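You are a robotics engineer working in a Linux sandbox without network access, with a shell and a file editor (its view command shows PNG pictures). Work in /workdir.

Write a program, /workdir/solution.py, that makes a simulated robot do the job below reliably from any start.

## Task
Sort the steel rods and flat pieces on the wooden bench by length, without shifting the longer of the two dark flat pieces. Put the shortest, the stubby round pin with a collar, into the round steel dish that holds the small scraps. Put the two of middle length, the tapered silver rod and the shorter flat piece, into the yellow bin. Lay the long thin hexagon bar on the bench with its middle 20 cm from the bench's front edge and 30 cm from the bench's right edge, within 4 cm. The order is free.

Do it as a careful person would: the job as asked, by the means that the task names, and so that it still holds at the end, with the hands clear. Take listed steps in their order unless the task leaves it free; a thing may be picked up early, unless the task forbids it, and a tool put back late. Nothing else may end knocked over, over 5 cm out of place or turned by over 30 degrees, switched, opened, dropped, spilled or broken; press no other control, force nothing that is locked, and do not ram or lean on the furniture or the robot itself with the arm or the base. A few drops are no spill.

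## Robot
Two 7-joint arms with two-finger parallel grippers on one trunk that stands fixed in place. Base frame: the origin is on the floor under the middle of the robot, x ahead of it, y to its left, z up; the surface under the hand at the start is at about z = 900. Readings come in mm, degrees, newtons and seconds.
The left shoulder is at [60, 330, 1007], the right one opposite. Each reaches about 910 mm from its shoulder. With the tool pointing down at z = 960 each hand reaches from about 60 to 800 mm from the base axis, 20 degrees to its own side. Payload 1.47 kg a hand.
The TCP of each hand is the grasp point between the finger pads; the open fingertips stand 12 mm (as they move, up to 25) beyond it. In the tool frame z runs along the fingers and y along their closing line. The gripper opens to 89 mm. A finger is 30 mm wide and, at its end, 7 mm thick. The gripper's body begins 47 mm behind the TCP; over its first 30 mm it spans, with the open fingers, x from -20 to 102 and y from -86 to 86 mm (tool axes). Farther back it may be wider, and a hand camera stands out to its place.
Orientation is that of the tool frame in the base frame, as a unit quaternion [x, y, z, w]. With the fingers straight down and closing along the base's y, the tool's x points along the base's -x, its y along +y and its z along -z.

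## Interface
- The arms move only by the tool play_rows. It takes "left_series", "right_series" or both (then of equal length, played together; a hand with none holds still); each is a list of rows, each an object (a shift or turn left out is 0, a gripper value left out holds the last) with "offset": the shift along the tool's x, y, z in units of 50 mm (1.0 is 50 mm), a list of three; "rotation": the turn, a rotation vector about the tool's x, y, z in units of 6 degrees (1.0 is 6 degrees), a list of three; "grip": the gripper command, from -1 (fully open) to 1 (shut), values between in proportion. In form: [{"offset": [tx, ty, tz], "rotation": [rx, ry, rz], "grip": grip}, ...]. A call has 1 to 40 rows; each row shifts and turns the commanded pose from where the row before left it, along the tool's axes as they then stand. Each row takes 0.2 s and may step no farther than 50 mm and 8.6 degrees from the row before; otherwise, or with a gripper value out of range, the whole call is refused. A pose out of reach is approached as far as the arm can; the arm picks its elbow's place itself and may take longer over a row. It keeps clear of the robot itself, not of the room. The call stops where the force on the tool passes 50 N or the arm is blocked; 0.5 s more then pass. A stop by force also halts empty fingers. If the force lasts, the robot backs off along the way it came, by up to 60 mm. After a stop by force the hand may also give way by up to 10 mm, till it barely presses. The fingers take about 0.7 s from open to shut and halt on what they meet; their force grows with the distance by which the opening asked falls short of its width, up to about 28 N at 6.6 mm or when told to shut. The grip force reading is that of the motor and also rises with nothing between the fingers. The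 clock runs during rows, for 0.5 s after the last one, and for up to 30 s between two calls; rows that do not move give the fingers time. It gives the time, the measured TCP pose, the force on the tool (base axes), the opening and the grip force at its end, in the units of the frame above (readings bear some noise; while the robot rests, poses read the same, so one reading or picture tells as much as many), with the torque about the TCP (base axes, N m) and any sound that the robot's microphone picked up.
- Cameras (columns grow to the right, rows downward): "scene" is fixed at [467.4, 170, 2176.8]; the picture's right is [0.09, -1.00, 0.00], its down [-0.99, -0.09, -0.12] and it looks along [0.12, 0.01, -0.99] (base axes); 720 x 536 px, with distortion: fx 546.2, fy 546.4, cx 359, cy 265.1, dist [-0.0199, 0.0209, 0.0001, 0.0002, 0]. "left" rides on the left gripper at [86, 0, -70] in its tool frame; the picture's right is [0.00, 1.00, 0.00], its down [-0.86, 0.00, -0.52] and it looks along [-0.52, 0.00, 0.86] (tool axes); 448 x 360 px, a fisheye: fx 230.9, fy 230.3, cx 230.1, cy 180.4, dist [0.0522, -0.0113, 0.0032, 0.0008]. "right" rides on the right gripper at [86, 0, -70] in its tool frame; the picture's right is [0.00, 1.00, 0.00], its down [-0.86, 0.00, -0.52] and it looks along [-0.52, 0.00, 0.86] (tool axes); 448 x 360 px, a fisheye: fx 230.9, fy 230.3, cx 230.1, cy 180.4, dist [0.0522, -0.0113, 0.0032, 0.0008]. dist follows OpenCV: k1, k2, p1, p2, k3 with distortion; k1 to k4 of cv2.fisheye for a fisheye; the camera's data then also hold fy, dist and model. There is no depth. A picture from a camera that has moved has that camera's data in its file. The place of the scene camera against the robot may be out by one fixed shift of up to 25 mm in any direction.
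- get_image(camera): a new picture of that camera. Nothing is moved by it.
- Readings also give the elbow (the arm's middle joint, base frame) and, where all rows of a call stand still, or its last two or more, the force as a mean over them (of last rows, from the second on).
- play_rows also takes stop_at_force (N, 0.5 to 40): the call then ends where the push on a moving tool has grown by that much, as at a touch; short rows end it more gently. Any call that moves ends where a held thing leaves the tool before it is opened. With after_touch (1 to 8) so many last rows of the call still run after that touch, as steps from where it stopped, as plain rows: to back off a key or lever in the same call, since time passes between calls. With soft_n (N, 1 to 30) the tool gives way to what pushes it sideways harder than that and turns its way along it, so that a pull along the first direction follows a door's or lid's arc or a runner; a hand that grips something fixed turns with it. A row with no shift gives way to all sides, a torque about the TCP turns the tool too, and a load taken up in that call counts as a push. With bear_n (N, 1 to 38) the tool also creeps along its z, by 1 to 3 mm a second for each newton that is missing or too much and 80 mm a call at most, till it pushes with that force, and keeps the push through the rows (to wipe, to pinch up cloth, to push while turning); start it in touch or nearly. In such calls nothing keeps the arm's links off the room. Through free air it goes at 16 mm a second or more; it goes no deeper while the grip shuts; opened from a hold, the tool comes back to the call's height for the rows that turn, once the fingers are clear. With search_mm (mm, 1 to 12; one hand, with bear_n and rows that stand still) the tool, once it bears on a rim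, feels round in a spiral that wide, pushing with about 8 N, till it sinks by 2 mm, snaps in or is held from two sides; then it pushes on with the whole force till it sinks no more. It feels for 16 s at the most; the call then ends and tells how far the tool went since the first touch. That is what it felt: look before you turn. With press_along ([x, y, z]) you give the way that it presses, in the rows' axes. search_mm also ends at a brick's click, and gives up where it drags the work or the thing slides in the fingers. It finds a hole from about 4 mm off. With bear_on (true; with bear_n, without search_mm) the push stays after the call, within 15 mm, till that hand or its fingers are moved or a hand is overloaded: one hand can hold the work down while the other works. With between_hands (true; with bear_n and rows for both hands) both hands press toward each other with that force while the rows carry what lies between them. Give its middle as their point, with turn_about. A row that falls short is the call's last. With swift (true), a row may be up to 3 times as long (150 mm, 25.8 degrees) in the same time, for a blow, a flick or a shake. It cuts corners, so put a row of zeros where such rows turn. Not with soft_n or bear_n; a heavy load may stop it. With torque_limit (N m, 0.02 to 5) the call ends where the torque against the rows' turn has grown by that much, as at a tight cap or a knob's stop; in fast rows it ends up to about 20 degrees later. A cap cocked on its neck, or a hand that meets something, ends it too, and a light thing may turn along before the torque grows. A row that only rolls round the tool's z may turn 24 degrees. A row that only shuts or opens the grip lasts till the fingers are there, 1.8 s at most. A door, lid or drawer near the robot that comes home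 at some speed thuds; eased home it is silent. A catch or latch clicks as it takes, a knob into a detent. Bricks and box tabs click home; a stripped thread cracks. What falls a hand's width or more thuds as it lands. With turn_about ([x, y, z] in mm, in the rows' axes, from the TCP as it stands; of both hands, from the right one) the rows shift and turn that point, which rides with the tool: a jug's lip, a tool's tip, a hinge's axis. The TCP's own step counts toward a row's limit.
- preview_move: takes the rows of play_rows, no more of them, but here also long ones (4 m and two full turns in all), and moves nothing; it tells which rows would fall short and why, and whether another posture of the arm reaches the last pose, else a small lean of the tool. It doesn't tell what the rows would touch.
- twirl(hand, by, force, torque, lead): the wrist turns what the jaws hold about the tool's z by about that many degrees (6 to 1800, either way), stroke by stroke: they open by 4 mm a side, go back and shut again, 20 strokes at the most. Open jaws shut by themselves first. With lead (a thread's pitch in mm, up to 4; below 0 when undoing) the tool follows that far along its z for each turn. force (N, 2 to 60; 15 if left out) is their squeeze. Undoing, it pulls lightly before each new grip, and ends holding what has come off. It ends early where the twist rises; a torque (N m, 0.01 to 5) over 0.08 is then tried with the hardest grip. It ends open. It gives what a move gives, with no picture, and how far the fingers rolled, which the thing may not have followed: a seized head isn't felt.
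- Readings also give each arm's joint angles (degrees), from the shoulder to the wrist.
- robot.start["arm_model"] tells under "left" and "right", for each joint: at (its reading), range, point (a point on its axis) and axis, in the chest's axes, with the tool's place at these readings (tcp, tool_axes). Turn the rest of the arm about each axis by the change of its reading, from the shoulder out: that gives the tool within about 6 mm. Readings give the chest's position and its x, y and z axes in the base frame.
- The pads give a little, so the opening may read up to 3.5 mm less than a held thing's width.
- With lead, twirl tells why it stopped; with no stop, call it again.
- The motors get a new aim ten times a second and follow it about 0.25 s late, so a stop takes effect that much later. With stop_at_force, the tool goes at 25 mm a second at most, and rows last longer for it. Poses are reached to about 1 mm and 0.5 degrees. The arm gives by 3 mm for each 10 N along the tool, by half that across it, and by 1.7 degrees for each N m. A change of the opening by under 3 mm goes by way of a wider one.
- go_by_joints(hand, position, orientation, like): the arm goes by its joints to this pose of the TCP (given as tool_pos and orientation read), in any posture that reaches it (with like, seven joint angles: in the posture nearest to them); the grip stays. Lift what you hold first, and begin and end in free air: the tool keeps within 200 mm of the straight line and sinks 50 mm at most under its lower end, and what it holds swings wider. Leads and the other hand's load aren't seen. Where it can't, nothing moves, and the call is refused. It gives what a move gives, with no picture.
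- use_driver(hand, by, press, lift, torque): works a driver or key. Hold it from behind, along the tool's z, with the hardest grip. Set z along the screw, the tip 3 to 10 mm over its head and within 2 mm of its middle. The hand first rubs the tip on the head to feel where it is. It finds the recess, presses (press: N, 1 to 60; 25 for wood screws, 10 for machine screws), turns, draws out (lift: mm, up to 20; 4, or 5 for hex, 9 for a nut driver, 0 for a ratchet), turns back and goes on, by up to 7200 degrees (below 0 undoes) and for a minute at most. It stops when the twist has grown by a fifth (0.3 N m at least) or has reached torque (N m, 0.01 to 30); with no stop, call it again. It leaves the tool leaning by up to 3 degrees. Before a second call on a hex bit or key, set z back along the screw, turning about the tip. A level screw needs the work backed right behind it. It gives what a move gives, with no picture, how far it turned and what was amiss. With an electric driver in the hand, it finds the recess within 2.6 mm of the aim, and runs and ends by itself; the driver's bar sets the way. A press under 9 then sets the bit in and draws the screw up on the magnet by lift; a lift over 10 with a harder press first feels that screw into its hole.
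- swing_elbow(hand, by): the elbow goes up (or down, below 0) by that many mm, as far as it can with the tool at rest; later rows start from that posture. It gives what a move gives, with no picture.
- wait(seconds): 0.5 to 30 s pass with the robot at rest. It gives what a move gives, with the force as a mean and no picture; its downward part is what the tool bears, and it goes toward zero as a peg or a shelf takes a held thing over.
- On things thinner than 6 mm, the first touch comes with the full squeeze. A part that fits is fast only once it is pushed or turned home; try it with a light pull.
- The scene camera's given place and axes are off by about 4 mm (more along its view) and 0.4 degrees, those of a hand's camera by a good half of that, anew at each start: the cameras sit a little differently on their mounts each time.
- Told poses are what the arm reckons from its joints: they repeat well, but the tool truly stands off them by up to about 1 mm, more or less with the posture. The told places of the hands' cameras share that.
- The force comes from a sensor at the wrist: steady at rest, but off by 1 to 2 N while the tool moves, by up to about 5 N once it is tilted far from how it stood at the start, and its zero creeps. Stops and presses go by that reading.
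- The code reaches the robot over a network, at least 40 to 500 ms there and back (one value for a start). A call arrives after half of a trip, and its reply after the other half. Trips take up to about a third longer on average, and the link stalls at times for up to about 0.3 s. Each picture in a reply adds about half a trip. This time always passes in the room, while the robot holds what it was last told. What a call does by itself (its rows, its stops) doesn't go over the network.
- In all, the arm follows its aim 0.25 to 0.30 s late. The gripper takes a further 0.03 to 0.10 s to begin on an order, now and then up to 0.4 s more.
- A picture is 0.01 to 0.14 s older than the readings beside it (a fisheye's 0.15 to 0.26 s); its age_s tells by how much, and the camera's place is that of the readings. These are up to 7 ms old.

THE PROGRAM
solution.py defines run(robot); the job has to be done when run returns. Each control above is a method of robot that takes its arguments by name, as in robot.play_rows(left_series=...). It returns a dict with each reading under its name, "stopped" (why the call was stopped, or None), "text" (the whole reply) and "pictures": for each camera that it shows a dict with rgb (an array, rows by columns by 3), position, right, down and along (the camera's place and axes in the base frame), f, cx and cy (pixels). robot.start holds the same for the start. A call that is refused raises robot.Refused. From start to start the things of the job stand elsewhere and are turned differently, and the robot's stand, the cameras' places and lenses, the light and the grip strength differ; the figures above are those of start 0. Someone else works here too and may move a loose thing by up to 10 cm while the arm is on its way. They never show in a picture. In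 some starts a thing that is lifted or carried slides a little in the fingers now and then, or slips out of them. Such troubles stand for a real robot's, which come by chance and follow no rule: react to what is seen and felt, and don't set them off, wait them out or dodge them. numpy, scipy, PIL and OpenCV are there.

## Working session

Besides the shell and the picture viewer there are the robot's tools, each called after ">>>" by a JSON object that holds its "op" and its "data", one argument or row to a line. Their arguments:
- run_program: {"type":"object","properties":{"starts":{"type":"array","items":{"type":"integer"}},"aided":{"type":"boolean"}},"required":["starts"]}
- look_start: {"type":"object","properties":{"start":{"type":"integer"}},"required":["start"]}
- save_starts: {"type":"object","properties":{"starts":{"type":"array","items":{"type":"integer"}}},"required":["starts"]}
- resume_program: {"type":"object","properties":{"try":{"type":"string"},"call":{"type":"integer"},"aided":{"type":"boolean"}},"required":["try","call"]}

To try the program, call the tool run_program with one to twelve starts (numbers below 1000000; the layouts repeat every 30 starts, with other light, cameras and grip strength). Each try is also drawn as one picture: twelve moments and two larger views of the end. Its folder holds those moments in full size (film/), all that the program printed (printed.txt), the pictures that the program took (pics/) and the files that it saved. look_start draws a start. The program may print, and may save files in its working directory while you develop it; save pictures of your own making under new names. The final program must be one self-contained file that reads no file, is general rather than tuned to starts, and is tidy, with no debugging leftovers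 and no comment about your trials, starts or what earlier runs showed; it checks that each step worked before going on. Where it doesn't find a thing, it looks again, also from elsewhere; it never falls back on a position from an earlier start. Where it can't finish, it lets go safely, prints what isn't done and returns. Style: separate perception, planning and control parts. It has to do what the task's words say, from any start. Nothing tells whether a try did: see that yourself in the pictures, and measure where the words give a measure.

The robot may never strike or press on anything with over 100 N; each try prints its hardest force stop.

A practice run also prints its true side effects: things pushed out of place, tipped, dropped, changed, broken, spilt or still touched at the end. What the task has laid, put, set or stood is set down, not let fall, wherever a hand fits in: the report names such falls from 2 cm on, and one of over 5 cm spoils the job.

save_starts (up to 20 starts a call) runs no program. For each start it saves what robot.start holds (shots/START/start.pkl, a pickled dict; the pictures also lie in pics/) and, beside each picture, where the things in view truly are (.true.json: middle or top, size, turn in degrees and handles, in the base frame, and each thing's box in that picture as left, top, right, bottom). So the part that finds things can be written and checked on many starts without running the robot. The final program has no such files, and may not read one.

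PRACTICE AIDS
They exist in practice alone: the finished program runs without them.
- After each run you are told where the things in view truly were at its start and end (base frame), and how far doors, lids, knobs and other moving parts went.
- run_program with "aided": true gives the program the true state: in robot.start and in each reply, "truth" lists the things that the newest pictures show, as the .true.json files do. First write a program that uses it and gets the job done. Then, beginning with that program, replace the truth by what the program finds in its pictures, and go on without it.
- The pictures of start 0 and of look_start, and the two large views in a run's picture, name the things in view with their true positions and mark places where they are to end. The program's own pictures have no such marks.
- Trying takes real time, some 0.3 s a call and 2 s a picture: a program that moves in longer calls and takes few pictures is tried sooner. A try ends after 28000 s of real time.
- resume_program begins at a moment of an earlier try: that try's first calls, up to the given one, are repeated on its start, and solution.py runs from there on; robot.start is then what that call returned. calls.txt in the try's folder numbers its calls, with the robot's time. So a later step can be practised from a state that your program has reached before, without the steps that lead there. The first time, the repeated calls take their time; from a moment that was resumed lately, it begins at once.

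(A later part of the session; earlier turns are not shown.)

```bash
cd /workdir; ls; ls dev src; wc -l src/*; cat /tmp/ev_s.txt | tail -60; ps aux | grep python | head
```

```text
dev
pics
runs
shots
solution.py
src
start0
v
dev:
__pycache__
base.py
calbin.py
data.py
ev.sh
evalp.py
ex1.py
geo.py
kin.py
mont.py
offline.py
ov.py
ov_arm.py
pin2.py
pintest.py
plantest.py
rect.py
seefit.py
seehand.py
shelf.py
shim.py
show.py
tab.py
tr.sh
vptest.py

src:
p0_model.py
p1_perception.py
p2_plan.py
p3_control.py
p4_job.py
  227 src/p0_model.py
  480 src/p1_perception.py
  455 src/p2_plan.py
  122 src/p3_control.py
  304 src/p4_job.py
 1588 total
008_start11 1 survey longer fl sup 0.71 len 2219 merit 678 rival 0 err [-0.4 -0.3  0. ] 0.2 
008_start11 1 survey scrap dis sup 0.73 len 1673 merit 552 rival 0 err [ 0.5 -1.7  0. ] 0.0 
008_start11 1 survey hexagon b sup 0.52 len 3031 merit 350 rival 0 err [ 0.2 -1.  -3. ] 0.6 
008_start11 1 survey shorter f sup 0.72 len 1680 merit 540 rival 97 err [-0.6  0.   0.1] 0.4 
008_start11 1 survey tapered r sup 0.77 len 766 merit 286 rival 0 err [-0.   0.6 -1.7] 0.9 
008_start11 1 survey collared  sup 0.56 len 594 merit 97 rival 82 err [ 1.1 -0.3  0. ] 0.0 
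time 13.594592809677124
008_start11 30 survey yellow bi sup 0.38 len 3117 merit 1088 rival 823 err [ 1.1 -2.4  0. ] 0.0 
008_start11 30 survey longer fl sup 0.76 len 1962 merit 820 rival 37 err [ 1.2 -0.5 -0. ] 0.1 
008_start11 30 survey scrap dis sup 0.67 len 1515 merit 468 rival 0 err [ 1.2 -0.2  0. ] 0.0 
008_start11 30 survey hexagon b sup 0.57 len 2769 merit 539 rival 86 err [ 0.9 -0.4 -2.8] 0.4 
008_start11 30 survey shorter f sup 0.80 len 456 merit 210 rival 0 err [ 1.2 -1.3 -1. ] 0.3 
008_start11 30 survey tapered r sup 0.64 len 662 merit 182 rival 49 err [ 1.4 -0.2 -1.4] 0.6 
008_start11 30 survey collared  sup 0.49 len 816 merit 83 rival 34 err [1.2 1.1 0. ] 0.0 
008_start13 corner err [7. 6. 0.]
008_start13 1 survey yellow bi sup 0.42 len 2582 merit 882 rival 628 err [ 2.3 -2.9 -0. ] 0.2 
008_start13 1 survey longer fl sup 0.68 len 2211 merit 611 rival 213 err [ 1.4  0.4 -0. ] 0.0 
008_start13 1 survey scrap dis sup 0.61 len 1964 merit 407 rival 0 err [ 0.  -1.1 -0. ] 0.0 
008_start13 1 survey hexagon b sup 0.55 len 3561 merit 539 rival 0 err [ 1.6  0.5 -3.6] 0.3 
008_start13 1 survey shorter f sup 0.83 len 1705 merit 729 rival 168 err [ 1.1  1.3 -3. ] 0.3 
008_start13 1 survey tapered r sup 0.78 len 885 merit 341 rival 0 err [ 0.5  1.4 -2.6] 1.9 
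008_start13 1 survey collared  sup 0.70 len 1080 merit 328 rival 0 err [ 1.7 -0.3  0. ] 0.0 
time 13.905972242355347
008_start13 30 survey yellow bi sup 0.43 len 3015 merit 1219 rival 791 err [ 3.2 -0.1 -0. ] 0.3 
008_start13 30 survey longer fl sup 0.77 len 2554 merit 1098 rival 104 err [ 1.1  0.1 -0. ] 0.0 
008_start13 30 survey scrap dis sup 0.61 len 2020 merit 488 rival 0 err [ 0.4 -1.6 -0. ] 0.0 
008_start13 30 survey hexagon b sup 0.64 len 2899 merit 803 rival 0 err [ 2.9  0.7 -3. ] 0.4 
008_start13 30 survey shorter f sup 0.87 len 363 merit 169 rival 166 err [ 2.3 14.4 -5.1] 2.1 BAD
008_start13 30 survey tapered r sup 0.66 len 661 merit 196 rival 0 err [ 4.6 -0.4 -0.9] 0.8 
008_start13 30 survey collared  sup 0.61 len 888 merit 219 rival 0 err [0.8 0.  0. ] 0.0 
008_start8 corner err [1. 6. 0.]
008_start8 1 survey yellow bi sup 0.35 len 3019 merit 812 rival 809 err [ 0.9 19.2  0. ] 180.0 BAD
008_start8 1 survey longer fl sup 0.64 len 2275 merit 549 rival 210 err [-1.2  2.4  0. ] 0.1 
008_start8 1 survey scrap dis sup 0.68 len 2112 merit 588 rival 0 err [-1.2  0.8  0. ] 0.0 
008_start8 1 survey hexagon b sup 0.69 len 3361 merit 987 rival 0 err [-0.5  2.1 -1.7] 0.1 
008_start8 1 survey shorter f sup 0.80 len 1685 merit 667 rival 396 err [-1.3  0.8  0.5] 0.1 
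008_start8 1 survey tapered r sup 0.75 len 766 merit 267 rival 0 err [-0.3  1.   0.8] 1.2 
008_start8 1 survey collared  sup 0.63 len 970 merit 221 rival 0 err [-0.9  0.6  0. ] 0.0 
time 11.241907596588135
008_start8 25 survey yellow bi sup 0.40 len 3357 merit 1226 rival 1105 err [-0.4  3.4  0. ] 0.2 
008_start8 25 survey longer fl sup 0.63 len 2309 merit 612 rival 0 err [-1.1  1.9  0. ] 0.3 
008_start8 25 survey scrap dis sup 0.70 len 1747 merit 597 rival 62 err [-1.2  0.6  0. ] 0.0 
008_start8 25 survey hexagon b sup 0.68 len 3501 merit 971 rival 0 err [-0.7  2.2 -0.6] 0.5 
008_start8 25 survey shorter f sup 0.86 len 512 merit 270 rival 228 err [ 0.4 -1.8 -0.6] 1.0 
008_start8 25 survey tapered r sup 0.65 len 617 merit 177 rival 0 err [ 3.8 -0.5 -0.9] 3.2 
008_start8 25 survey collared  sup 0.53 len 893 merit 133 rival 0 err [-0.3  0.5  0. ] 0.0 
008_start8 28 survey yellow bi sup 0.39 len 2993 merit 1060 rival 873 err [-0.6  2.6  0. ] 0.7 
008_start8 28 survey longer fl sup 0.73 len 2779 merit 1041 rival 0 err [-0.9  1.9  0. ] 0.2 
008_start8 28 survey scrap dis sup 0.66 len 2287 merit 679 rival 0 err [-1.3  1.1  0. ] 0.0 
008_start8 28 survey hexagon b sup 0.64 len 3061 merit 720 rival 0 err [ 0.1  2.6 -0.7] 0.2 
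008_start8 28 survey shorter f sup 0.85 len 735 merit 382 rival 277 err [-0.7 -0.5 -2.1] 0.9 
008_start8 28 survey tapered r sup 0.79 len 793 merit 352 rival 0 err [ 1.5 -0.5 -1.5] 1.7 
008_start8 28 survey collared  sup 0.51 len 908 merit 120 rival 0 err [ 0.5 -0.2  0. ] 0.0 
008_start8 36 survey yellow bi sup 0.40 len 3337 merit 1210 rival 1113 err [-0.7  3.7  0. ] 0.4 
008_start8 36 survey longer fl sup 0.68 len 2289 merit 733 rival 0 err [-1.2  2.   0. ] 0.1 
008_start8 36 survey scrap dis sup 0.67 len 1756 merit 537 rival 74 err [-1.   0.8  0. ] 0.0 
008_start8 36 survey hexagon b sup 0.65 len 2180 merit 631 rival 0 err [-0.   2.3 -0.8] 0.9 
008_start8 36 survey shorter f sup 0.87 len 568 merit 309 rival 241 err [ 0.3 -1.5 -0.7] 1.0 
008_start8 36 survey tapered r sup 0.63 len 615 merit 162 rival 0 err [ 3.1 -0.  -0.7] 3.2 
008_start8 36 survey collared  sup 0.53 len 893 merit 133 rival 0 err [ 0.4 -0.1  0. ] 0.0 
agent     4394  0.0  0.0   4320  2684 ?        S    13:18   0:00 grep python
```

```bash
cd /workdir; cat src/p0_model.py
```

```text
"""Sort the steel pieces on the bench by length.

The collared pin is stood in the scrap dish, the tapered rod and the shorter flat
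piece are laid in the yellow bin, and the hexagon bar is laid at its measured place.

Parts: geometry and shapes, perception, planning, control, the job.
Units are millimetres, degrees and newtons; poses are 4 x 4 matrices in the base frame.
"""
from collections import Counter, namedtuple
from itertools import product

import cv2
import numpy as np
from scipy import ndimage
from scipy.spatial import ConvexHull
from scipy.spatial.transform import Rotation

# ======================================================================================
# Geometry and shapes
# ======================================================================================

X, Y, Z = np.eye(3)
BENCH_Z = 900.0
BENCH_DEPTH, BENCH_LENGTH = 650.0, 1500.0
BAR_FROM_FRONT, BAR_FROM_RIGHT, BAR_TOLERANCE = 200.0, 300.0, 40.0
BIN_FLOOR, BIN_RIM, BIN_INNER_END = 4.0, 125.0, 112.0
DISH_FLOOR, DISH_RIM = 14.0, 42.0

PIN, ROD, SHORT_FLAT, HEX_BAR = "collared pin", "tapered rod", "shorter flat piece", "hexagon bar"
LONG_FLAT, BIN, DISH = "longer flat piece", "yellow bin", "scrap dish"


def shift(vector):
    pose = np.eye(4)
    pose[:3, 3] = vector
    return pose


def turn(axis, degrees):
    pose = np.eye(4)
    pose[:3, :3] = Rotation.from_rotvec(np.radians(degrees) * np.asarray(axis)).as_matrix()
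    return pose


def inverse(pose):
    return np.linalg.inv(pose)


def carry(pose, points):
    """Points of a local frame, in the frame that the pose (or stack of poses) is given in."""
    return points @ np.swapaxes(pose[..., :3, :3], -1, -2) + pose[..., None, :3, 3]


def local(pose, points):
    """Points of the outer frame, in the pose's own frame."""
    return (points - pose[:3, 3]) @ pose[:3, :3]


def unit(vectors):
    return vectors / np.maximum(np.linalg.norm(vectors, axis=-1, keepdims=True), 1e-9)


def bearing(vector):
    return np.degrees(np.arctan2(vector[..., 1], vector[..., 0]))


def wrapped(degrees):
    return (degrees + 180.0) % 360.0 - 180.0


def apart(a, b):
    """Distance and angle between two poses."""
    angle = Rotation.from_matrix(a[:3, :3].T @ b[:3, :3]).magnitude()
    return np.linalg.norm(a[:3, 3] - b[:3, 3]), np.degrees(angle)


def between(a, b, share):
    pose = a.copy()
    step = Rotation.from_matrix(a[:3, :3].T @ b[:3, :3]).as_rotvec()
    pose[:3, :3] = a[:3, :3] @ Rotation.from_rotvec(share * step).as_matrix()
    pose[:3, 3] += share * (b[:3, 3] - a[:3, 3])
    return pose


def line(a, b, count):
    return np.array([between(a, b, share) for share in np.linspace(0, 1, count)])


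def tool_pose(position, heading, tilt=0.0):
    """Fingers down, camera toward the heading; a tilt swings the fingers toward it."""
    return shift(position) @ turn(Z, heading) @ turn(Y, -tilt) @ turn(X, 180)


class Shape:
    """A solid made of blocks (x0, x1, y0, y1, z0, z1) and rings round z (r0, r1, z0, z1)."""

    def __init__(self, blocks=(), rings=()):
        self.blocks = np.array(blocks, float).reshape(-1, 3, 2)
        self.rings = np.array(rings, float).reshape(-1, 2, 2)
        hulls = list(self.blocks) + [[(-r, r), (-r, r), z] for (_, r), z in self.rings]
        self.low, self.high = np.min(hulls, axis=(0, 2)), np.max(hulls, axis=(0, 2))

    def distance(self, points):
        """Signed distance of points given in the shape's own frame."""
        polar = np.stack([np.hypot(points[:, 0], points[:, 1]), points[:, 2]], axis=1)
        nearest = np.full(len(points), np.inf)
        for parts, where in ((self.blocks, points), (self.rings, polar)):
            for part in parts:
                gap = np.maximum(part[:, 0] - where, where - part[:, 1])
                outside = np.linalg.norm(np.maximum(gap, 0), axis=1)
                nearest = np.minimum(nearest, outside + np.minimum(gap.max(axis=1), 0))
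        return nearest

    def skin(self, spacing=16.0):
        """Points along the edges of all parts."""
        points = []
        for (x0, x1), ys, zs in self.blocks:
            points += product(np.linspace(x0, x1, int((x1 - x0) / spacing) + 2), ys, zs)
        for (_, r), (z0, z1) in self.rings:
            heights = np.linspace(z0, z1, int((z1 - z0) / spacing) + 2)
            for z, angle in product(heights, np.radians(np.arange(0, 360, 45))):
                points.append((r * np.cos(angle), r * np.sin(angle), z))
        return np.array(points)


# Bars have their origin in the middle and x along them, the rod's x points to its tip.
# Pin, dish and bin have their origin under the middle, the bin's x points to its open front.
SHAPES = {
    PIN: Shape(rings=[(0, 22, 0, 8), (0, 12.5, 8, 88), (0, 18, 88, 108)]),
    ROD: Shape([(-90, -20, -16, 16, -14, 14), (-20, 90, -6, 6, -6, 6)]),
    SHORT_FLAT: Shape([(-110, 110, -15, 15, -5, 5)]),
    LONG_FLAT: Shape([(-150, 150, -22.5, 22.5, -4, 4)]),
    HEX_BAR: Shape([(-180, 180, -11, 11, -9.5, 9.5)]),
    DISH: Shape(rings=[(62, 75, 0, DISH_RIM)]),
    BIN: Shape([(-117, 115, 71, 75, 0, BIN_RIM), (-117, 115, -75, -71, 0, BIN_RIM),
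                (-117, -BIN_INNER_END, -75, 75, 0, BIN_RIM), (BIN_INNER_END, 117, -75, 75, 0, 72),
                (BIN_INNER_END, 115, 60, 75, 0, BIN_RIM), (BIN_INNER_END, 115, -75, -60, 0, BIN_RIM)]),
}
# Wall, shelf and peg hooks, from the front right corner of the bench top.
FIXTURES = Shape([(BENCH_DEPTH, 800, -500, 2000, -100, 1200), (520, 700, 420, 970, 250, 274),
                  (515, 700, -100, 1600, 370, 1200)])

Piece = namedtuple("Piece", "width weight centre")    # grip width, weight, centre of mass
PIECES = {
    PIN: Piece(25.0, 4.6, 55.0 * Z),
    SHORT_FLAT: Piece(30.0, 5.2, 0.0 * X),
    ROD: Piece(32.0, 5.5, -42.0 * X),
    HEX_BAR: Piece(22.0, 10.3, 0.0 * X),
}

FULL_OPENING = 88.8
FINGER_HALF_WIDTH = 15.0
CAMERA_MOUNT = np.array([86.0, 0.0, -70.0])
FINGERS, LINKAGE, BODY, LINKS, LOAD = range(5)


def long_axis(name, pose):
    return pose[:3, 2 if name == PIN else 0].copy()


def fingertip(opening):
    """How far the fingertips stand beyond the TCP; they ride on 55 mm links."""
    return np.sqrt(55.0 ** 2 - (opening / 2 - 8.9) ** 2) - 30.0


def hand_spheres(opening):
    """The gripper as rows of x, y, z, radius and group, in the tool frame."""
    tip, pad = fingertip(opening), opening / 2
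    root = np.array([pad + 8, tip - 46])
    knuckle = np.array([46.5 + 0.41 * opening, -38 - 0.2 * opening - 0.0018 * opening ** 2])
    half = [(x, pad + 3.5, tip - z, 3.5, FINGERS) for x, z in product((-11.5, -4, 4, 11.5), (3.5, 9))]
    half += [(x, pad + 6, tip - z, 6, FINGERS) for x, z in product((-10, 0, 10), (17, 26, 35))]
    half += [(x, *(root + share * (knuckle - root)), 8 - 2 * share, LINKAGE)
             for x, share in product((-5, 5), (0, 0.33, 0.67, 1))]
    half += [(0, knuckle[0] - 10, knuckle[1] - 13, 8, LINKAGE)]
    half += [(x, y, -57, 10, LINKAGE) for x, y in product((-17, 17), (8, 25, 42))]
    half += [(0, 26, -75, 27, LINKAGE), (0, 18, -105, 34, LINKAGE), (0, 16, -135, 38, BODY)]
    middle = [(-44, 0, -98, 21, BODY), (-44, 0, -112, 21, BODY), (94, 0, -84, 20, BODY),
              (70, 0, -102, 8, BODY), (52, 0, -115, 8, BODY),
              (0, 0, -175, 50, BODY), (0, 0, -215, 45, BODY), (0, 0, -255, 48, BODY)]
    return np.array(half + [(x, -y, *rest) for x, y, *rest in half] + middle, float)


class Layout:
    """What is known of the bench: its corner, the things on it and any other clutter."""

    def __init__(self):
        self.corner = None      # front right corner of the bench top
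        self.poses = {}
        self.clutter = None     # (origin, cell size, grid of distances)

    def distance(self, points, without=(), horizon=70.0):
        """Distance of points from everything but the bench top, up to the horizon."""
        flat = points.reshape(-1, 3)
        nearest = np.full(len(flat), horizon)
        solids = [(SHAPES[name], pose) for name, pose in self.poses.items() if name not in without]
        if self.corner is not None:
            solids.append((FIXTURES, shift(self.corner)))
        for shape, pose in solids:
            own = local(pose, flat)
            near = np.all((own > shape.low - horizon) & (own < shape.high + horizon), axis=1)
            nearest[near] = np.minimum(nearest[near], shape.distance(own[near]))
        if self.clutter is not None:
            origin, cell, grid = self.clutter
            where = ((flat - origin) / cell).T
            nearest = np.minimum(nearest, ndimage.map_coordinates(grid, where, order=1, cval=horizon))
        return nearest.reshape(points.shape[:-1])

    def bar_place(self):
        return self.corner + (BAR_FROM_FRONT, BAR_FROM_RIGHT, 0.0)

    def inside(self, name, container):
        """Whether a piece is known to lie within the walls of the bin or the dish."""
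        if name not in self.poses or container not in self.poses:
            return False
        x, y, z = (inverse(self.poses[container]) @ self.poses[name])[:3, 3]
        if container == DISH:
            return np.hypot(x, y) < 62 and z < DISH_RIM
        return abs(x) < BIN_INNER_END and abs(y) < 71 and z < BIN_RIM

    def sorted(self, name):
        if name == HEX_BAR:
            return name in self.poses and np.linalg.norm(
                self.poses[name][:2, 3] - self.bar_place()[:2]) < BAR_TOLERANCE / 2
        return self.inside(name, DISH if name == PIN else BIN)
```

```bash
cd /workdir; cat src/p1_perception.py
```

```text
# ======================================================================================
# Perception
# ======================================================================================

def loft(rings, sides, axis=2):
    """Corners of a body whose sections, at (place, radius), are regular polygons."""
    angles = np.linspace(0, 2 * np.pi, sides, endpoint=False)
    corners = [(r * np.sin(a), r * np.cos(a), place) for place, r in rings for a in angles]
    return np.roll(corners, axis - 2, axis=1)


def slab(xs, ys, zs):
    return np.array(list(product(xs, ys, zs)), float)


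def hand_parts(opening):
    """Corners of the parts of a gripper that its camera sees, the two fingertips first."""
    tip, pad = fingertip(opening) - 2.3, opening / 2
    parts = [slab((-15, 15), (pad, pad + 7), (tip - 34, tip)),
             slab((-14, 14), (pad, pad + 11), (tip - 44, tip - 15)),
             np.vstack([slab((-14, 14), (pad + 2, pad + 16), (tip - 48, tip - 36)),
                        slab((-10, 10), (20, 54 + 0.41 * opening), (-55, -38 - 0.2 * opening))])]
    return [part * (1, sign, 1) for part in parts for sign in (1, -1)] + [slab((-30, 21), (-50, 50), (-70, -47))]


def blur(image, sigma):
    return cv2.GaussianBlur(image, (0, 0), sigma)


def sample(image, pixels):
    """Values of an image at a list or a grid of pixel places."""
    places = pixels.reshape(len(pixels), -1, 2).astype(np.float32)
    return cv2.remap(image, places, None, cv2.INTER_LINEAR).reshape(pixels.shape[:-1] + image.shape[2:])


class Outline:
    """The visible form of a thing: convex parts, and points along their edges. The first part
    of a hollow thing hides nothing."""

    def __init__(self, *parts, spacing=4.0, hollow=False):
        self.parts, self.hollow = parts, hollow
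        hulls = [ConvexHull(part) for part in parts]
        self.faces = [np.unique(hull.equations.round(5), axis=0) for hull in hulls[hollow:]]
        edges = []
        for hull in hulls:
            for face, neighbours in enumerate(hull.neighbors):
                for other in neighbours[neighbours > face]:
                    normals = hull.equations[[face, other], :3]
                    if normals[0] @ normals[1] < 0.9999:
                        a, b = hull.points[np.intersect1d(*hull.simplices[[face, other]])]
                        count = int(np.linalg.norm(b - a) / spacing) + 1
                        edges += [(a + (i + 0.5) / count * (b - a), (b - a) / count, *normals)
                                  for i in range(count)]
        self.points, self.steps, self.left, self.right = np.swapaxes(edges, 0, 1)
        self.sharp = (self.left * self.right).sum(axis=1) < 0.7
        self.middle = (self.points.min(axis=0) + self.points.max(axis=0)) / 2
        self.radius = np.linalg.norm(self.points - self.middle, axis=1).max() + 2

    def hides(self, eye, points):
        """Which points lie behind or within the thing; all is given in its own frame."""
        hidden = np.zeros(len(points), bool)
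        near_by = np.linalg.norm(np.cross(unit(points - eye), self.middle - eye), axis=1) < self.radius
        for faces in self.faces if near_by.any() else ():
            near = faces[:, :3] @ eye + faces[:, 3] + 0.2
            far = points[near_by] @ faces[:, :3].T + faces[:, 3] + 0.2
            crossing = near / (near - far + 1e-12)
            enter = np.where(near > 0, np.where(far > 0, 2.0, crossing), 0.0).max(axis=1)
            hidden[near_by] |= enter < np.where((near <= 0) & (far > 0), crossing, 1.0).min(axis=1)
        return hidden

    def edges(self, eye):
        """Points, steps and weights of the edges that show from a place in the thing's own frame.
        A crease counts less than a silhouette."""
        left, right = ((unit(eye - self.points) * normals).sum(axis=1) for normals in (self.left, self.right))
        weights = np.where(left * right < 0, 1.0, self.sharp * np.clip(np.minimum(left, right), 0, 0.4))
        shown = np.flatnonzero(weights)
        if len(self.parts) > 1:
            shown = shown[~self.hides(eye, self.points[shown])]
        return self.points[shown], self.steps[shown], weights[shown]


OUTLINES = {
    PIN: Outline(loft([(0, 22), (8, 22), (12, 12.5)], 20), loft([(10, 12.5), (90, 12.5)], 20),
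                 loft([(88, 18), (103, 18), (107, 11), (109, 2)], 20)),
    ROD: Outline(loft([(-90, 15.5), (-20, 15.5)], 6, axis=0), loft([(-21, 5.6), (90, 4.4)], 12, axis=0)),
    SHORT_FLAT: Outline(slab((-110, 110), (-14.6, 14.6), (-5, 5))),
    LONG_FLAT: Outline(slab((-150, 150), (-22.5, 22.5), (-4, 4))),
    HEX_BAR: Outline(loft([(-180, 11), (180, 11)], 6, axis=0)),
    DISH: Outline(loft([(0, 62), (DISH_RIM, 75)], 32), loft([(DISH_FLOOR - 1, 60), (DISH_FLOOR, 62)], 32),
                  hollow=True),
    BIN: Outline(*(slab((-113, 115), (70 * side, 73 * side), (0, BIN_RIM)) for side in (1, -1)),
                 *(slab((112, 117), (62.5 * side, 72 * side), (1, BIN_RIM)) for side in (1, -1)),
                 slab((-113, -110), (-73, 73), (0, BIN_RIM)), slab((113, 117), (-72, 72), (0, 69)),
                 slab((-112, 115), (-72, 72), (0.5, 1.5)), spacing=6.0),
}

# How a thing may rest on the bench, and how it is then looked for from above: its pose before it
# is turned and shifted, the span of turns that differ, the heights at which groups of its parts
# show, the play of the fit (three shifts, three turns), and other poses that look much the same.
Posture = namedtuple("Posture", "rest span levels play variants")
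LYING, STANDING = (20, 20, 6, 0, 4, 10), (20, 20, 0, 0, 0, 0)


def propped(half_length):
    """With either end resting on something."""
    return [shift(0.36 * half_length * Z) @ turn(Y, slope) for slope in (-21, 21)]


POSTURES = {
    BIN: [Posture(np.eye(4), 180, [(BIN_RIM, [0, 1])], (30, 30, 1, 0, 0, 15), [turn(Z, 180)])],
    LONG_FLAT: [Posture(shift(4 * Z), 180, [(8, [0])], (20, 20, 0, 0, 0, 10), [])],
    DISH: [Posture(np.eye(4), 1, [(DISH_RIM, [0]), (DISH_FLOOR, [1])], STANDING, [])],
    HEX_BAR: [Posture(shift(9.5 * Z), 180, [(14, [0])], LYING, [])],
    SHORT_FLAT: [Posture(shift(5 * Z), 180, [(14, [0])], LYING, propped(110))],
    ROD: [Posture(shift(14 * Z), 360, [(14, [0]), (14, [1])], LYING, propped(90))],
    PIN: [Posture(np.eye(4), 1, [(103, [2]), (8, [0])], STANDING, [shift(DISH_FLOOR * Z)]),
          Posture(shift(20 * Z) @ turn(Y, 92) @ shift(-55 * Z), 360, [(22, [0]), (22, [1]), (22, [2])], LYING,
                  propped(60))],
}


class View:
    """A picture of a hand's camera, in the measures that set steel and yellow apart from wood."""

    def __init__(self, picture, side, tool, width):
        self.side, self.tool, self.width = side, tool, width
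        self.eye = self.told_eye = np.array(picture["position"], float)
        self.axes = unit(np.array([picture[key] for key in ("right", "down", "along")], float))
        self.focal = np.array([picture["f"], picture["fy"]])
        self.centre = np.array([picture["cx"], picture["cy"]])
        self.lens = np.r_[picture["dist"][::-1], 1.0]
        rgb = picture["rgb"].astype(np.float32)
        red, green, blue = np.moveaxis(np.log(blur(rgb, 1.0) + 5), 2, 0)
        warmth = red - blue
        self.warmth = warmth - np.median(warmth[(warmth > 0.58) & (warmth < 1.0)])
        light = np.log(blur(rgb[..., 1], 0.7) + 8)
        grey = np.where(self.warmth < -1.0, np.float32(-1), np.clip((-self.warmth - 0.06) / 0.18, 0, 1))
        yellow = np.clip((green - blue - 0.72) / 0.4, 0, 1)
        # Two measures in units of a clear edge, and how much the colour is that of the material;
        # below zero it is one that the material never shows.
        self.layers = {"steel": np.dstack([light / 0.3, np.minimum(self.warmth, 0.6) / 0.08, grey]),
                       "yellow": np.dstack([0 * light, yellow / 0.25, yellow])}
        self.open = np.ones(light.shape, np.float32)

    def pixels(self, points):
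        seen = (points - self.eye) @ self.axes.T
        across = np.hypot(seen[..., 0], seen[..., 1]) + 1e-9
        angle = np.arctan2(across, seen[..., 2])
        stretch = angle * np.polyval(self.lens, np.minimum(angle, 1.6) ** 2) / across
        return self.centre + self.focal * seen[..., :2] * stretch[..., None]

    def without(self, solids, margin):
        """The open part of the picture, less some convex solids given by their corners."""
        mask = np.ones_like(self.open)
        for corners in solids:
            rays = unit(corners - self.eye)
            middle = unit(rays.mean(axis=0))
            if middle @ self.axes[2] > 0:
                plane = (rays / np.maximum(rays @ middle, 0.05)[:, None]) @ self.axes[:2].T
                ring = corners[cv2.convexHull(plane.astype(np.float32), returnPoints=False)[:, 0]]
                border = np.linspace(ring, np.roll(ring, -1, axis=0), 12, axis=1).reshape(-1, 3)
                cv2.fillPoly(mask, [self.pixels(border).round().astype(np.int32)], 0.0)
        return self.open * cv2.erode(mask, np.ones((2 * margin + 1,) * 2))

    def adjust(self, error):
        """Take out the error of the camera's mount, and mask the hand and the picture's dark rim."""
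        self.eye = self.told_eye - self.tool[:3, :3] @ error
        inner = np.zeros_like(self.open)
        cv2.circle(inner, np.round(self.centre).astype(int), round(1.08 * self.focal[0]), 1.0, -1)
        self.open = np.pad(inner[4:-4, 4:-4], 4)
        self.open = self.without([carry(self.tool, part) for part in hand_parts(self.width)], 3)


def middle_of(name, pose):
    return carry(pose, OUTLINES[name].middle[None])[0]


def posture_of(name, pose):
    return POSTURES[name][0 if pose[2, 2] > 0.9 else -1]


def pivot_of(name, pose):
    """A level frame in the middle of a thing, with x along it."""
    return shift(middle_of(name, pose)) @ turn(Z, bearing(long_axis(name, pose)))


def settled(name, pose):
    """A piece that is seen nearly flat on the bench lies flat on it."""
    posture, pivot = posture_of(name, pose), pivot_of(name, pose)
    flat = shift((*pivot[:2, 3], BENCH_Z)) @ turn(Z, bearing(pivot[:3, 0])) @ posture.rest
    distance, angle = apart(flat, pose)
    return flat if posture.play == LYING and distance < 5 and angle < 3 else pose


def layer_of(name):
    return "yellow" if name == BIN else "steel"


def nudge(amounts):
    """The pose of a small shift and turn, given as six numbers."""
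    pose = shift(amounts[:3])
    pose[:3, :3] = Rotation.from_rotvec(amounts[3:], degrees=True).as_matrix()
    return pose


class Match:
    """The edges that a thing would show at a pose, and the contrast found across them."""

    STEP = 0.75     # pixels between the samples across an edge

    def __init__(self, outline, pose, views, others=(), layer="steel", reach=4.0):
        count = round(reach / self.STEP)
        across = np.arange(-count - 2, count + 3) * self.STEP
        self.pose, self.offsets, self.seen = pose, across[2:-2], []
        tones, lengths = [np.zeros((0, len(across), 3))], [[]]
        for view in views:
            if not sample(view.open, view.pixels(carry(pose, outline.points[::12]))).any():
                continue
            points, steps, weights = outline.edges(local(pose, view.eye))
            points, steps = carry(pose, points), steps @ pose[:3, :3].T
            pixels = view.pixels(points)
            along = view.pixels(points + steps) - pixels
            normals = unit(along[:, ::-1] * (1, -1))
            shown = sample(view.open, pixels) > 0.5
            if layer == "yellow":       # a colour shows the silhouette only
                around = view.without([carry(pose, part) for part in outline.parts], 0)
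                shown &= np.maximum(*(sample(around, pixels + side * normals) for side in (-1.5, 1.5))) > 0.5
            for other, where in others:
                shown[shown] = ~other.hides(local(where, view.eye), local(where, points[shown]))
            if shown.any():
                points, pixels, normals = points[shown], pixels[shown], normals[shown]
                tones.append(sample(view.layers[layer], pixels[:, None] + across[:, None] * normals[:, None]))
                lengths.append(weights[shown] * np.linalg.norm(along[shown], axis=1))
                self.seen.append((view, points, pixels, normals))
        tones, self.lengths = np.vstack(tones), np.concatenate(lengths)
        contrast = np.linalg.norm(tones[:, 4:, :2] - tones[:, :-4, :2], axis=2)
        peak = ndimage.maximum_filter1d(contrast, 7, axis=1) + 1e-6
        plausible = np.minimum(tones[:, 4:, 2], tones[:, :-4, 2]) > -0.5
        self.evidence = plausible * contrast ** 2 / (1 + contrast ** 2) * (contrast / peak) ** 4
        self.length = self.lengths.sum()
        in_place = self.evidence[:, np.abs(self.offsets) < 1.0].max(axis=1)
        self.support = in_place @ self.lengths / (self.length + 1e-6)

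    def correction(self, pivot, play, done):
        """The small move about a pivot that lays the edges best on the contrast. Play is the
        usual size of each of its six parts, of which some is already done."""
        moves = np.array([pivot @ nudge(amounts) @ inverse(pivot) for amounts in 0.1 * np.eye(6)])
        rates = 10 * np.vstack([((view.pixels(carry(moves, points)) - pixels) * normals).sum(axis=2).T
                                for view, points, pixels, normals in self.seen])
        stiffness, amounts = 1 / (np.square(play) + 1e-6), np.zeros(6)
        for spread in np.geomspace(self.offsets[-1] / 2, 1.0, 8):
            likely = self.evidence * np.exp(-0.5 * ((self.offsets - (rates @ amounts)[:, None]) / spread) ** 2)
            total = likely.sum(axis=1) + 1e-9
            weights = total / (total + 0.5) * self.lengths / (40 * spread)
            amounts = np.linalg.solve(rates.T @ (weights[:, None] * rates) + np.diag(stiffness),
                                      rates.T @ (weights * (likely @ self.offsets) / total) - stiffness * done)
        return amounts


def fit(outline, pose, pivot, play, views, others=(), layer="steel", reaches=(9, 5, 4)):
    """Move a pose, within its play about a pivot, until the outline lies on the edges seen."""
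    held, done = inverse(pivot) @ pose, np.zeros(6)
    for reach in reaches:
        match = Match(outline, pivot @ nudge(done) @ held, views, others, layer, reach)
        if not match.seen:
            return match
        done += match.correction(pivot @ nudge(done), play, done)
    return Match(outline, pivot @ nudge(done) @ held, views, others, layer)


def edge_field(tones):
    """Edges of an image as vectors at twice their angle, so that their sense does not count."""
    dx, dy = (np.atleast_3d(cv2.Sobel(tones, cv2.CV_32F, *order) / 4) for order in ((1, 0), (0, 1)))
    field = np.dstack([(dx * dx - dy * dy).sum(axis=2), (2 * dx * dy).sum(axis=2)])
    return field / (1 + np.linalg.norm(field, axis=2, keepdims=True))


class Chart:
    """Views laid onto level planes over a patch of the bench, to search it as from above."""

    CELL = 3.0

    def __init__(self, views, low, high):
        self.views, self.laid = views, {}
        xs, ys = (np.arange(a, b, self.CELL) for a, b in zip(low[:2], high[:2]))
        self.places = np.dstack([*np.meshgrid(xs, ys), np.full((len(ys), len(xs)), BENCH_Z)])

    def level(self, height, layer, masks):
        """Edge field and colour at a height, as the mean of the views, where their masks are open."""
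        total = np.zeros(self.places.shape[:2] + (4,), np.float32)
        for view, mask in zip(self.views, masks):
            if (view, height, layer) not in self.laid:
                points = self.places + height * Z
                pixels = view.pixels(points).astype(np.float32)
                tones = sample(view.layers[layer], pixels)
                steep = unit(view.eye - points)[..., 2:].astype(np.float32) ** 3
                measures = np.dstack([edge_field(tones[..., :2]), tones[..., 2:].clip(0), np.ones_like(steep)])
                self.laid[view, height, layer] = pixels, steep * measures
            pixels, measures = self.laid[view, height, layer]
            total += measures * (sample(mask, pixels) > 0.5)[..., None]
        total[..., 2] -= 0.3 * total[..., 3]
        return total[..., :3] / (total[..., 3:] + 0.15)

    def stencil(self, corners, size):
        """What the chart shows of a convex part: its edge field, and colour within but not around."""
        inside = np.zeros((3 * size, 3 * size), np.float32)
        outline = cv2.convexHull((corners[:, :2] * 3 / self.CELL + 3 * (size // 2) + 1).round().astype(np.int32))
        inside = cv2.resize(cv2.fillConvexPoly(inside, outline, 1.0), (size, size), interpolation=cv2.INTER_AREA)
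        return np.dstack([edge_field(2 * blur(inside, 0.8)), 2 * (inside - blur(inside, 3.0))])

    def guesses(self, name, posture, masks, count):
        """The likeliest places and turns of a thing, as poses on the bench top."""
        outline = OUTLINES[name]
        levels = {height: self.level(height, layer_of(name), masks) for height, _ in posture.levels}
        size = 2 * int(np.linalg.norm(carry(posture.rest, outline.points)[:, :2], axis=1).max() / self.CELL + 8) + 1
        yaws, scores = np.arange(0, posture.span, 540 / outline.radius), []
        for yaw in yaws:
            stencils = dict.fromkeys(levels, 0)
            for height, chosen in posture.levels:
                corners = carry(turn(Z, yaw) @ posture.rest, np.vstack([outline.parts[i] for i in chosen]))
                stencils[height] = stencils[height] + self.stencil(corners, size)
            scores.append(sum(cv2.matchTemplate(np.pad(levels[height], ((size // 2,) * 2,) * 2 + ((0, 0),)),
                                                stencils[height], cv2.TM_CCORR) for height in levels))
        scores = np.array(scores)
        peaks = np.argwhere(scores == ndimage.maximum_filter(scores, (7, 9, 9), mode="wrap"))
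        peaks = peaks[np.argsort(-scores[tuple(peaks.T)])[:count]]
        return [shift(self.places[row, column]) @ turn(Z, yaws[i]) for i, row, column in peaks]


class Sight:
    """Keeps the layout up to date from the pictures of the hands' cameras."""

    FINGERTIPS = Outline(*hand_parts(FULL_OPENING)[:2], spacing=1.5)
    SURE = 0.48         # least support for a thing to count as seen
    CHANCE = 0.40       # support that edges of other things may give
    FAMILIAR = 0.06     # support that is added for a thing where it last was

    def __init__(self, layout):
        self.layout = layout
        self.mount_errors = {"left": [], "right": []}

    def view(self, picture, side, tool, width):
        """Prepare a picture. Where it shows the open fingers, they tell how its camera sits."""
        view, errors = View(picture, side, tool, width), self.mount_errors[side]
        if width > FULL_OPENING - 1.5:
            match = fit(self.FINGERTIPS, tool, tool, (3, 3, 3, 0, 0, 0), [view], reaches=(12, 6, 4))
            errors.append(local(tool, match.pose[:3, 3]))
        self.adjust([view])
        return view

    def adjust(self, views):
        for view in views:
            view.adjust(np.median(self.mount_errors[view.side] or [np.zeros(3)], axis=0))

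    def find_bench(self, views):
        """The front and the right edge are the innermost long lines on these sides."""
        def innermost(places, strengths):
            last = np.flatnonzero(strengths >= max(0.5 * strengths.max(), 0.25))
            return places[last[-1]] - 1.5 * Chart.CELL if len(last) else None

        chart = Chart(views, (60, -1000), (850, 600))
        lines = chart.level(0, "steel", [view.open for view in views])[..., 0]
        xs, ys = chart.places[0, :, 0], chart.places[:, 0, 1]
        front = innermost(xs[xs < 550], np.median(lines[ys > -500][:, xs < 550], axis=0))
        if front is None:
            return False
        along = (xs > front + 10) & (xs < front + 320)
        right = innermost(ys[ys < -480], -lines[ys < -480][:, along].mean(axis=1))
        if right is not None:
            self.layout.corner = np.array([front, right, BENCH_Z])
        return right is not None

    def known(self, but=None):
        return [(OUTLINES[name], pose) for name, pose in self.layout.poses.items() if name != but]

    def hiding(self, name, view, load):
        """What may hide a thing in a view: the others, and what the hand holds."""
        return self.known(but=name) + ([] if load is None else [(OUTLINES[load.name], view.tool @ load.hold)])

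    def merit(self, match):
        return (match.support - self.CHANCE) * match.length

    def possible(self, name, pose):
        """Whether a thing could be there: over the bench, and not within another one."""
        shape = SHAPES[name]
        core = carry(pose, (shape.skin() + np.roll(shape.skin(), 2, axis=0)) / 2)
        x, y, _ = middle_of(name, pose) - self.layout.corner
        overlaps = [SHAPES[other].distance(local(where, core)) < 0
                    for other, where in self.layout.poses.items() if other not in (name, BIN, DISH)]
        return 0 < x < BENCH_DEPTH and y > 0 and np.any(overlaps or [[False]], axis=0).mean() < 0.2

    def locate(self, name, chart, load=None):
        """Look for a thing on a chart and where it last was; note where it is, or forget it."""
        outline, layer, others = OUTLINES[name], layer_of(name), self.hiding(name, chart.views[-1], load)
        solids = [carry(pose, part) for other, pose in others if not other.hollow for part in other.parts]
        masks = [view.without(solids, 2) for view in chart.views]
        starts = [(place @ variant @ posture.rest, place, posture.play, 0.0) for posture in POSTURES[name]
                  for rank, place in enumerate(chart.guesses(name, posture, masks, 8))
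                  for variant in [np.eye(4)] + posture.variants * (rank < 4)]
        before = self.layout.poses.pop(name, None)
        if before is not None:
            play = np.multiply(posture_of(name, before).play, 0.5)
            starts.append((before, pivot_of(name, before), play, self.FAMILIAR))
        found = []
        for pose, pivot, play, favour in starts:
            reaches = (22, 9, 4) if name == BIN else (9, 5, 4)
            match = fit(outline, pose, pivot, play, chart.views, others, layer, reaches)
            if match.support + favour > self.SURE and match.length > 150 and self.possible(name, match.pose):
                found.append((self.merit(match) + favour * match.length, match))
        if found:
            self.layout.poses[name] = settled(name, max(found, key=lambda entry: entry[0])[1].pose)
        return bool(found)

    def survey(self, views):
        """Find all things anew."""
        self.adjust(views)
        chart = Chart(views, self.layout.corner - 10, self.layout.corner + (BENCH_DEPTH - 8, BENCH_LENGTH, 0))
        for name in POSTURES:
            self.locate(name, chart)
        self.map_clutter(views)

    def follow(self, view, name, load):
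        """Find the bin or the dish anew, within some way of where it last was."""
        place, reach = self.layout.poses[name][:3, 3], OUTLINES[name].radius + 110
        return self.locate(name, Chart([view], place - reach, place + reach), load)

    def confirm(self, view, name):
        """Whether a piece still is where it was rather than along or beside that place; if so,
        a close view tells its place more exactly."""
        before = self.layout.poses[name]
        pivot, found = pivot_of(name, before), []
        offsets = [x * X for x in range(-98, 99, 14)] + [y * Y for y in (-30, -20, -10, -4, 4, 10, 20, 30)]
        for offset in offsets:
            start = pivot @ shift(offset)
            match = fit(OUTLINES[name], start @ inverse(pivot) @ before, start, (4, 5, 0.7, 0, 0.3, 3), [view],
                        self.known(but=name), reaches=(12, 6, 4))
            distance, angle = apart(match.pose, before)
            familiar = distance < 9 and angle < 4
            found.append((self.merit(match) + familiar * self.FAMILIAR * match.length - distance / 2, familiar, match))
        _, familiar, match = max(found, key=lambda entry: entry[0])
        still = familiar and match.support > self.CHANCE and match.length > 200
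        if still:
            self.layout.poses[name] = match.pose
        return still

    def in_hand(self, view, load):
        """How the load sits now: it may have slid down or along, and swung between the pads."""
        name = load.name
        pads = shift((0, 0, 12.0 if name == PIN else load.hold[2, 3]))
        along = long_axis(name, load.hold) * (1, 0, 1)
        slides, swings = (range(-36, 13, 6), range(-24, 25, 6)) if name == PIN else (range(-24, 25, 8), (-8, 0, 8))
        best, best_merit = load.hold, 0.0
        for slide, swing in product(slides, swings):
            hold = pads @ turn(Y, swing) @ inverse(pads) @ shift(slide * along) @ load.hold
            match = fit(OUTLINES[name], view.tool @ hold, view.tool @ pads, (3, 1, 3, 1, 3, 1), [view],
                        reaches=(14, 6, 4))
            hold = inverse(view.tool) @ match.pose
            distance, angle = apart(hold, load.hold)
            merit = self.merit(match) - (1 if name == PIN else 4) * distance - 2 * angle
            if merit > best_merit:
                best, best_merit = hold, merit
        return load._replace(hold=best)

    def map_clutter(self, views):
        """Whatever else stands on the bench fills the space where no view shows bare wood."""
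        cell, origin = 10.0, self.layout.corner
        points = origin + cell * np.moveaxis(np.indices((66, 150, 27)), 0, -1)
        bare, strange = np.zeros((2, *points.shape[:3]), bool)
        solids = [carry(pose, part) for outline, pose in self.known() for part in outline.parts]
        for view in views:
            pixels = view.pixels(points)
            shown = sample(view.without(solids, 3), pixels) > 0.5
            wooden = np.abs(sample(blur(view.warmth, 1.5), pixels)) < 0.15
            bare |= shown & wooden
            strange |= shown & ~wooden
        filled = strange & ~bare
        footprints = ndimage.binary_opening(filled[:, :, :3].all(axis=2) & (points[..., 0, 0] < origin[0] + 620), np.ones((3, 3)))
        filled &= ndimage.binary_dilation(footprints, iterations=2)[..., None] & (points[..., 2] < BENCH_Z + 155)
        distances = ndimage.distance_transform_edt(~filled) * cell - cell / 2 if filled.any() else None
        self.layout.clutter = None if distances is None else (origin, cell, distances)
```

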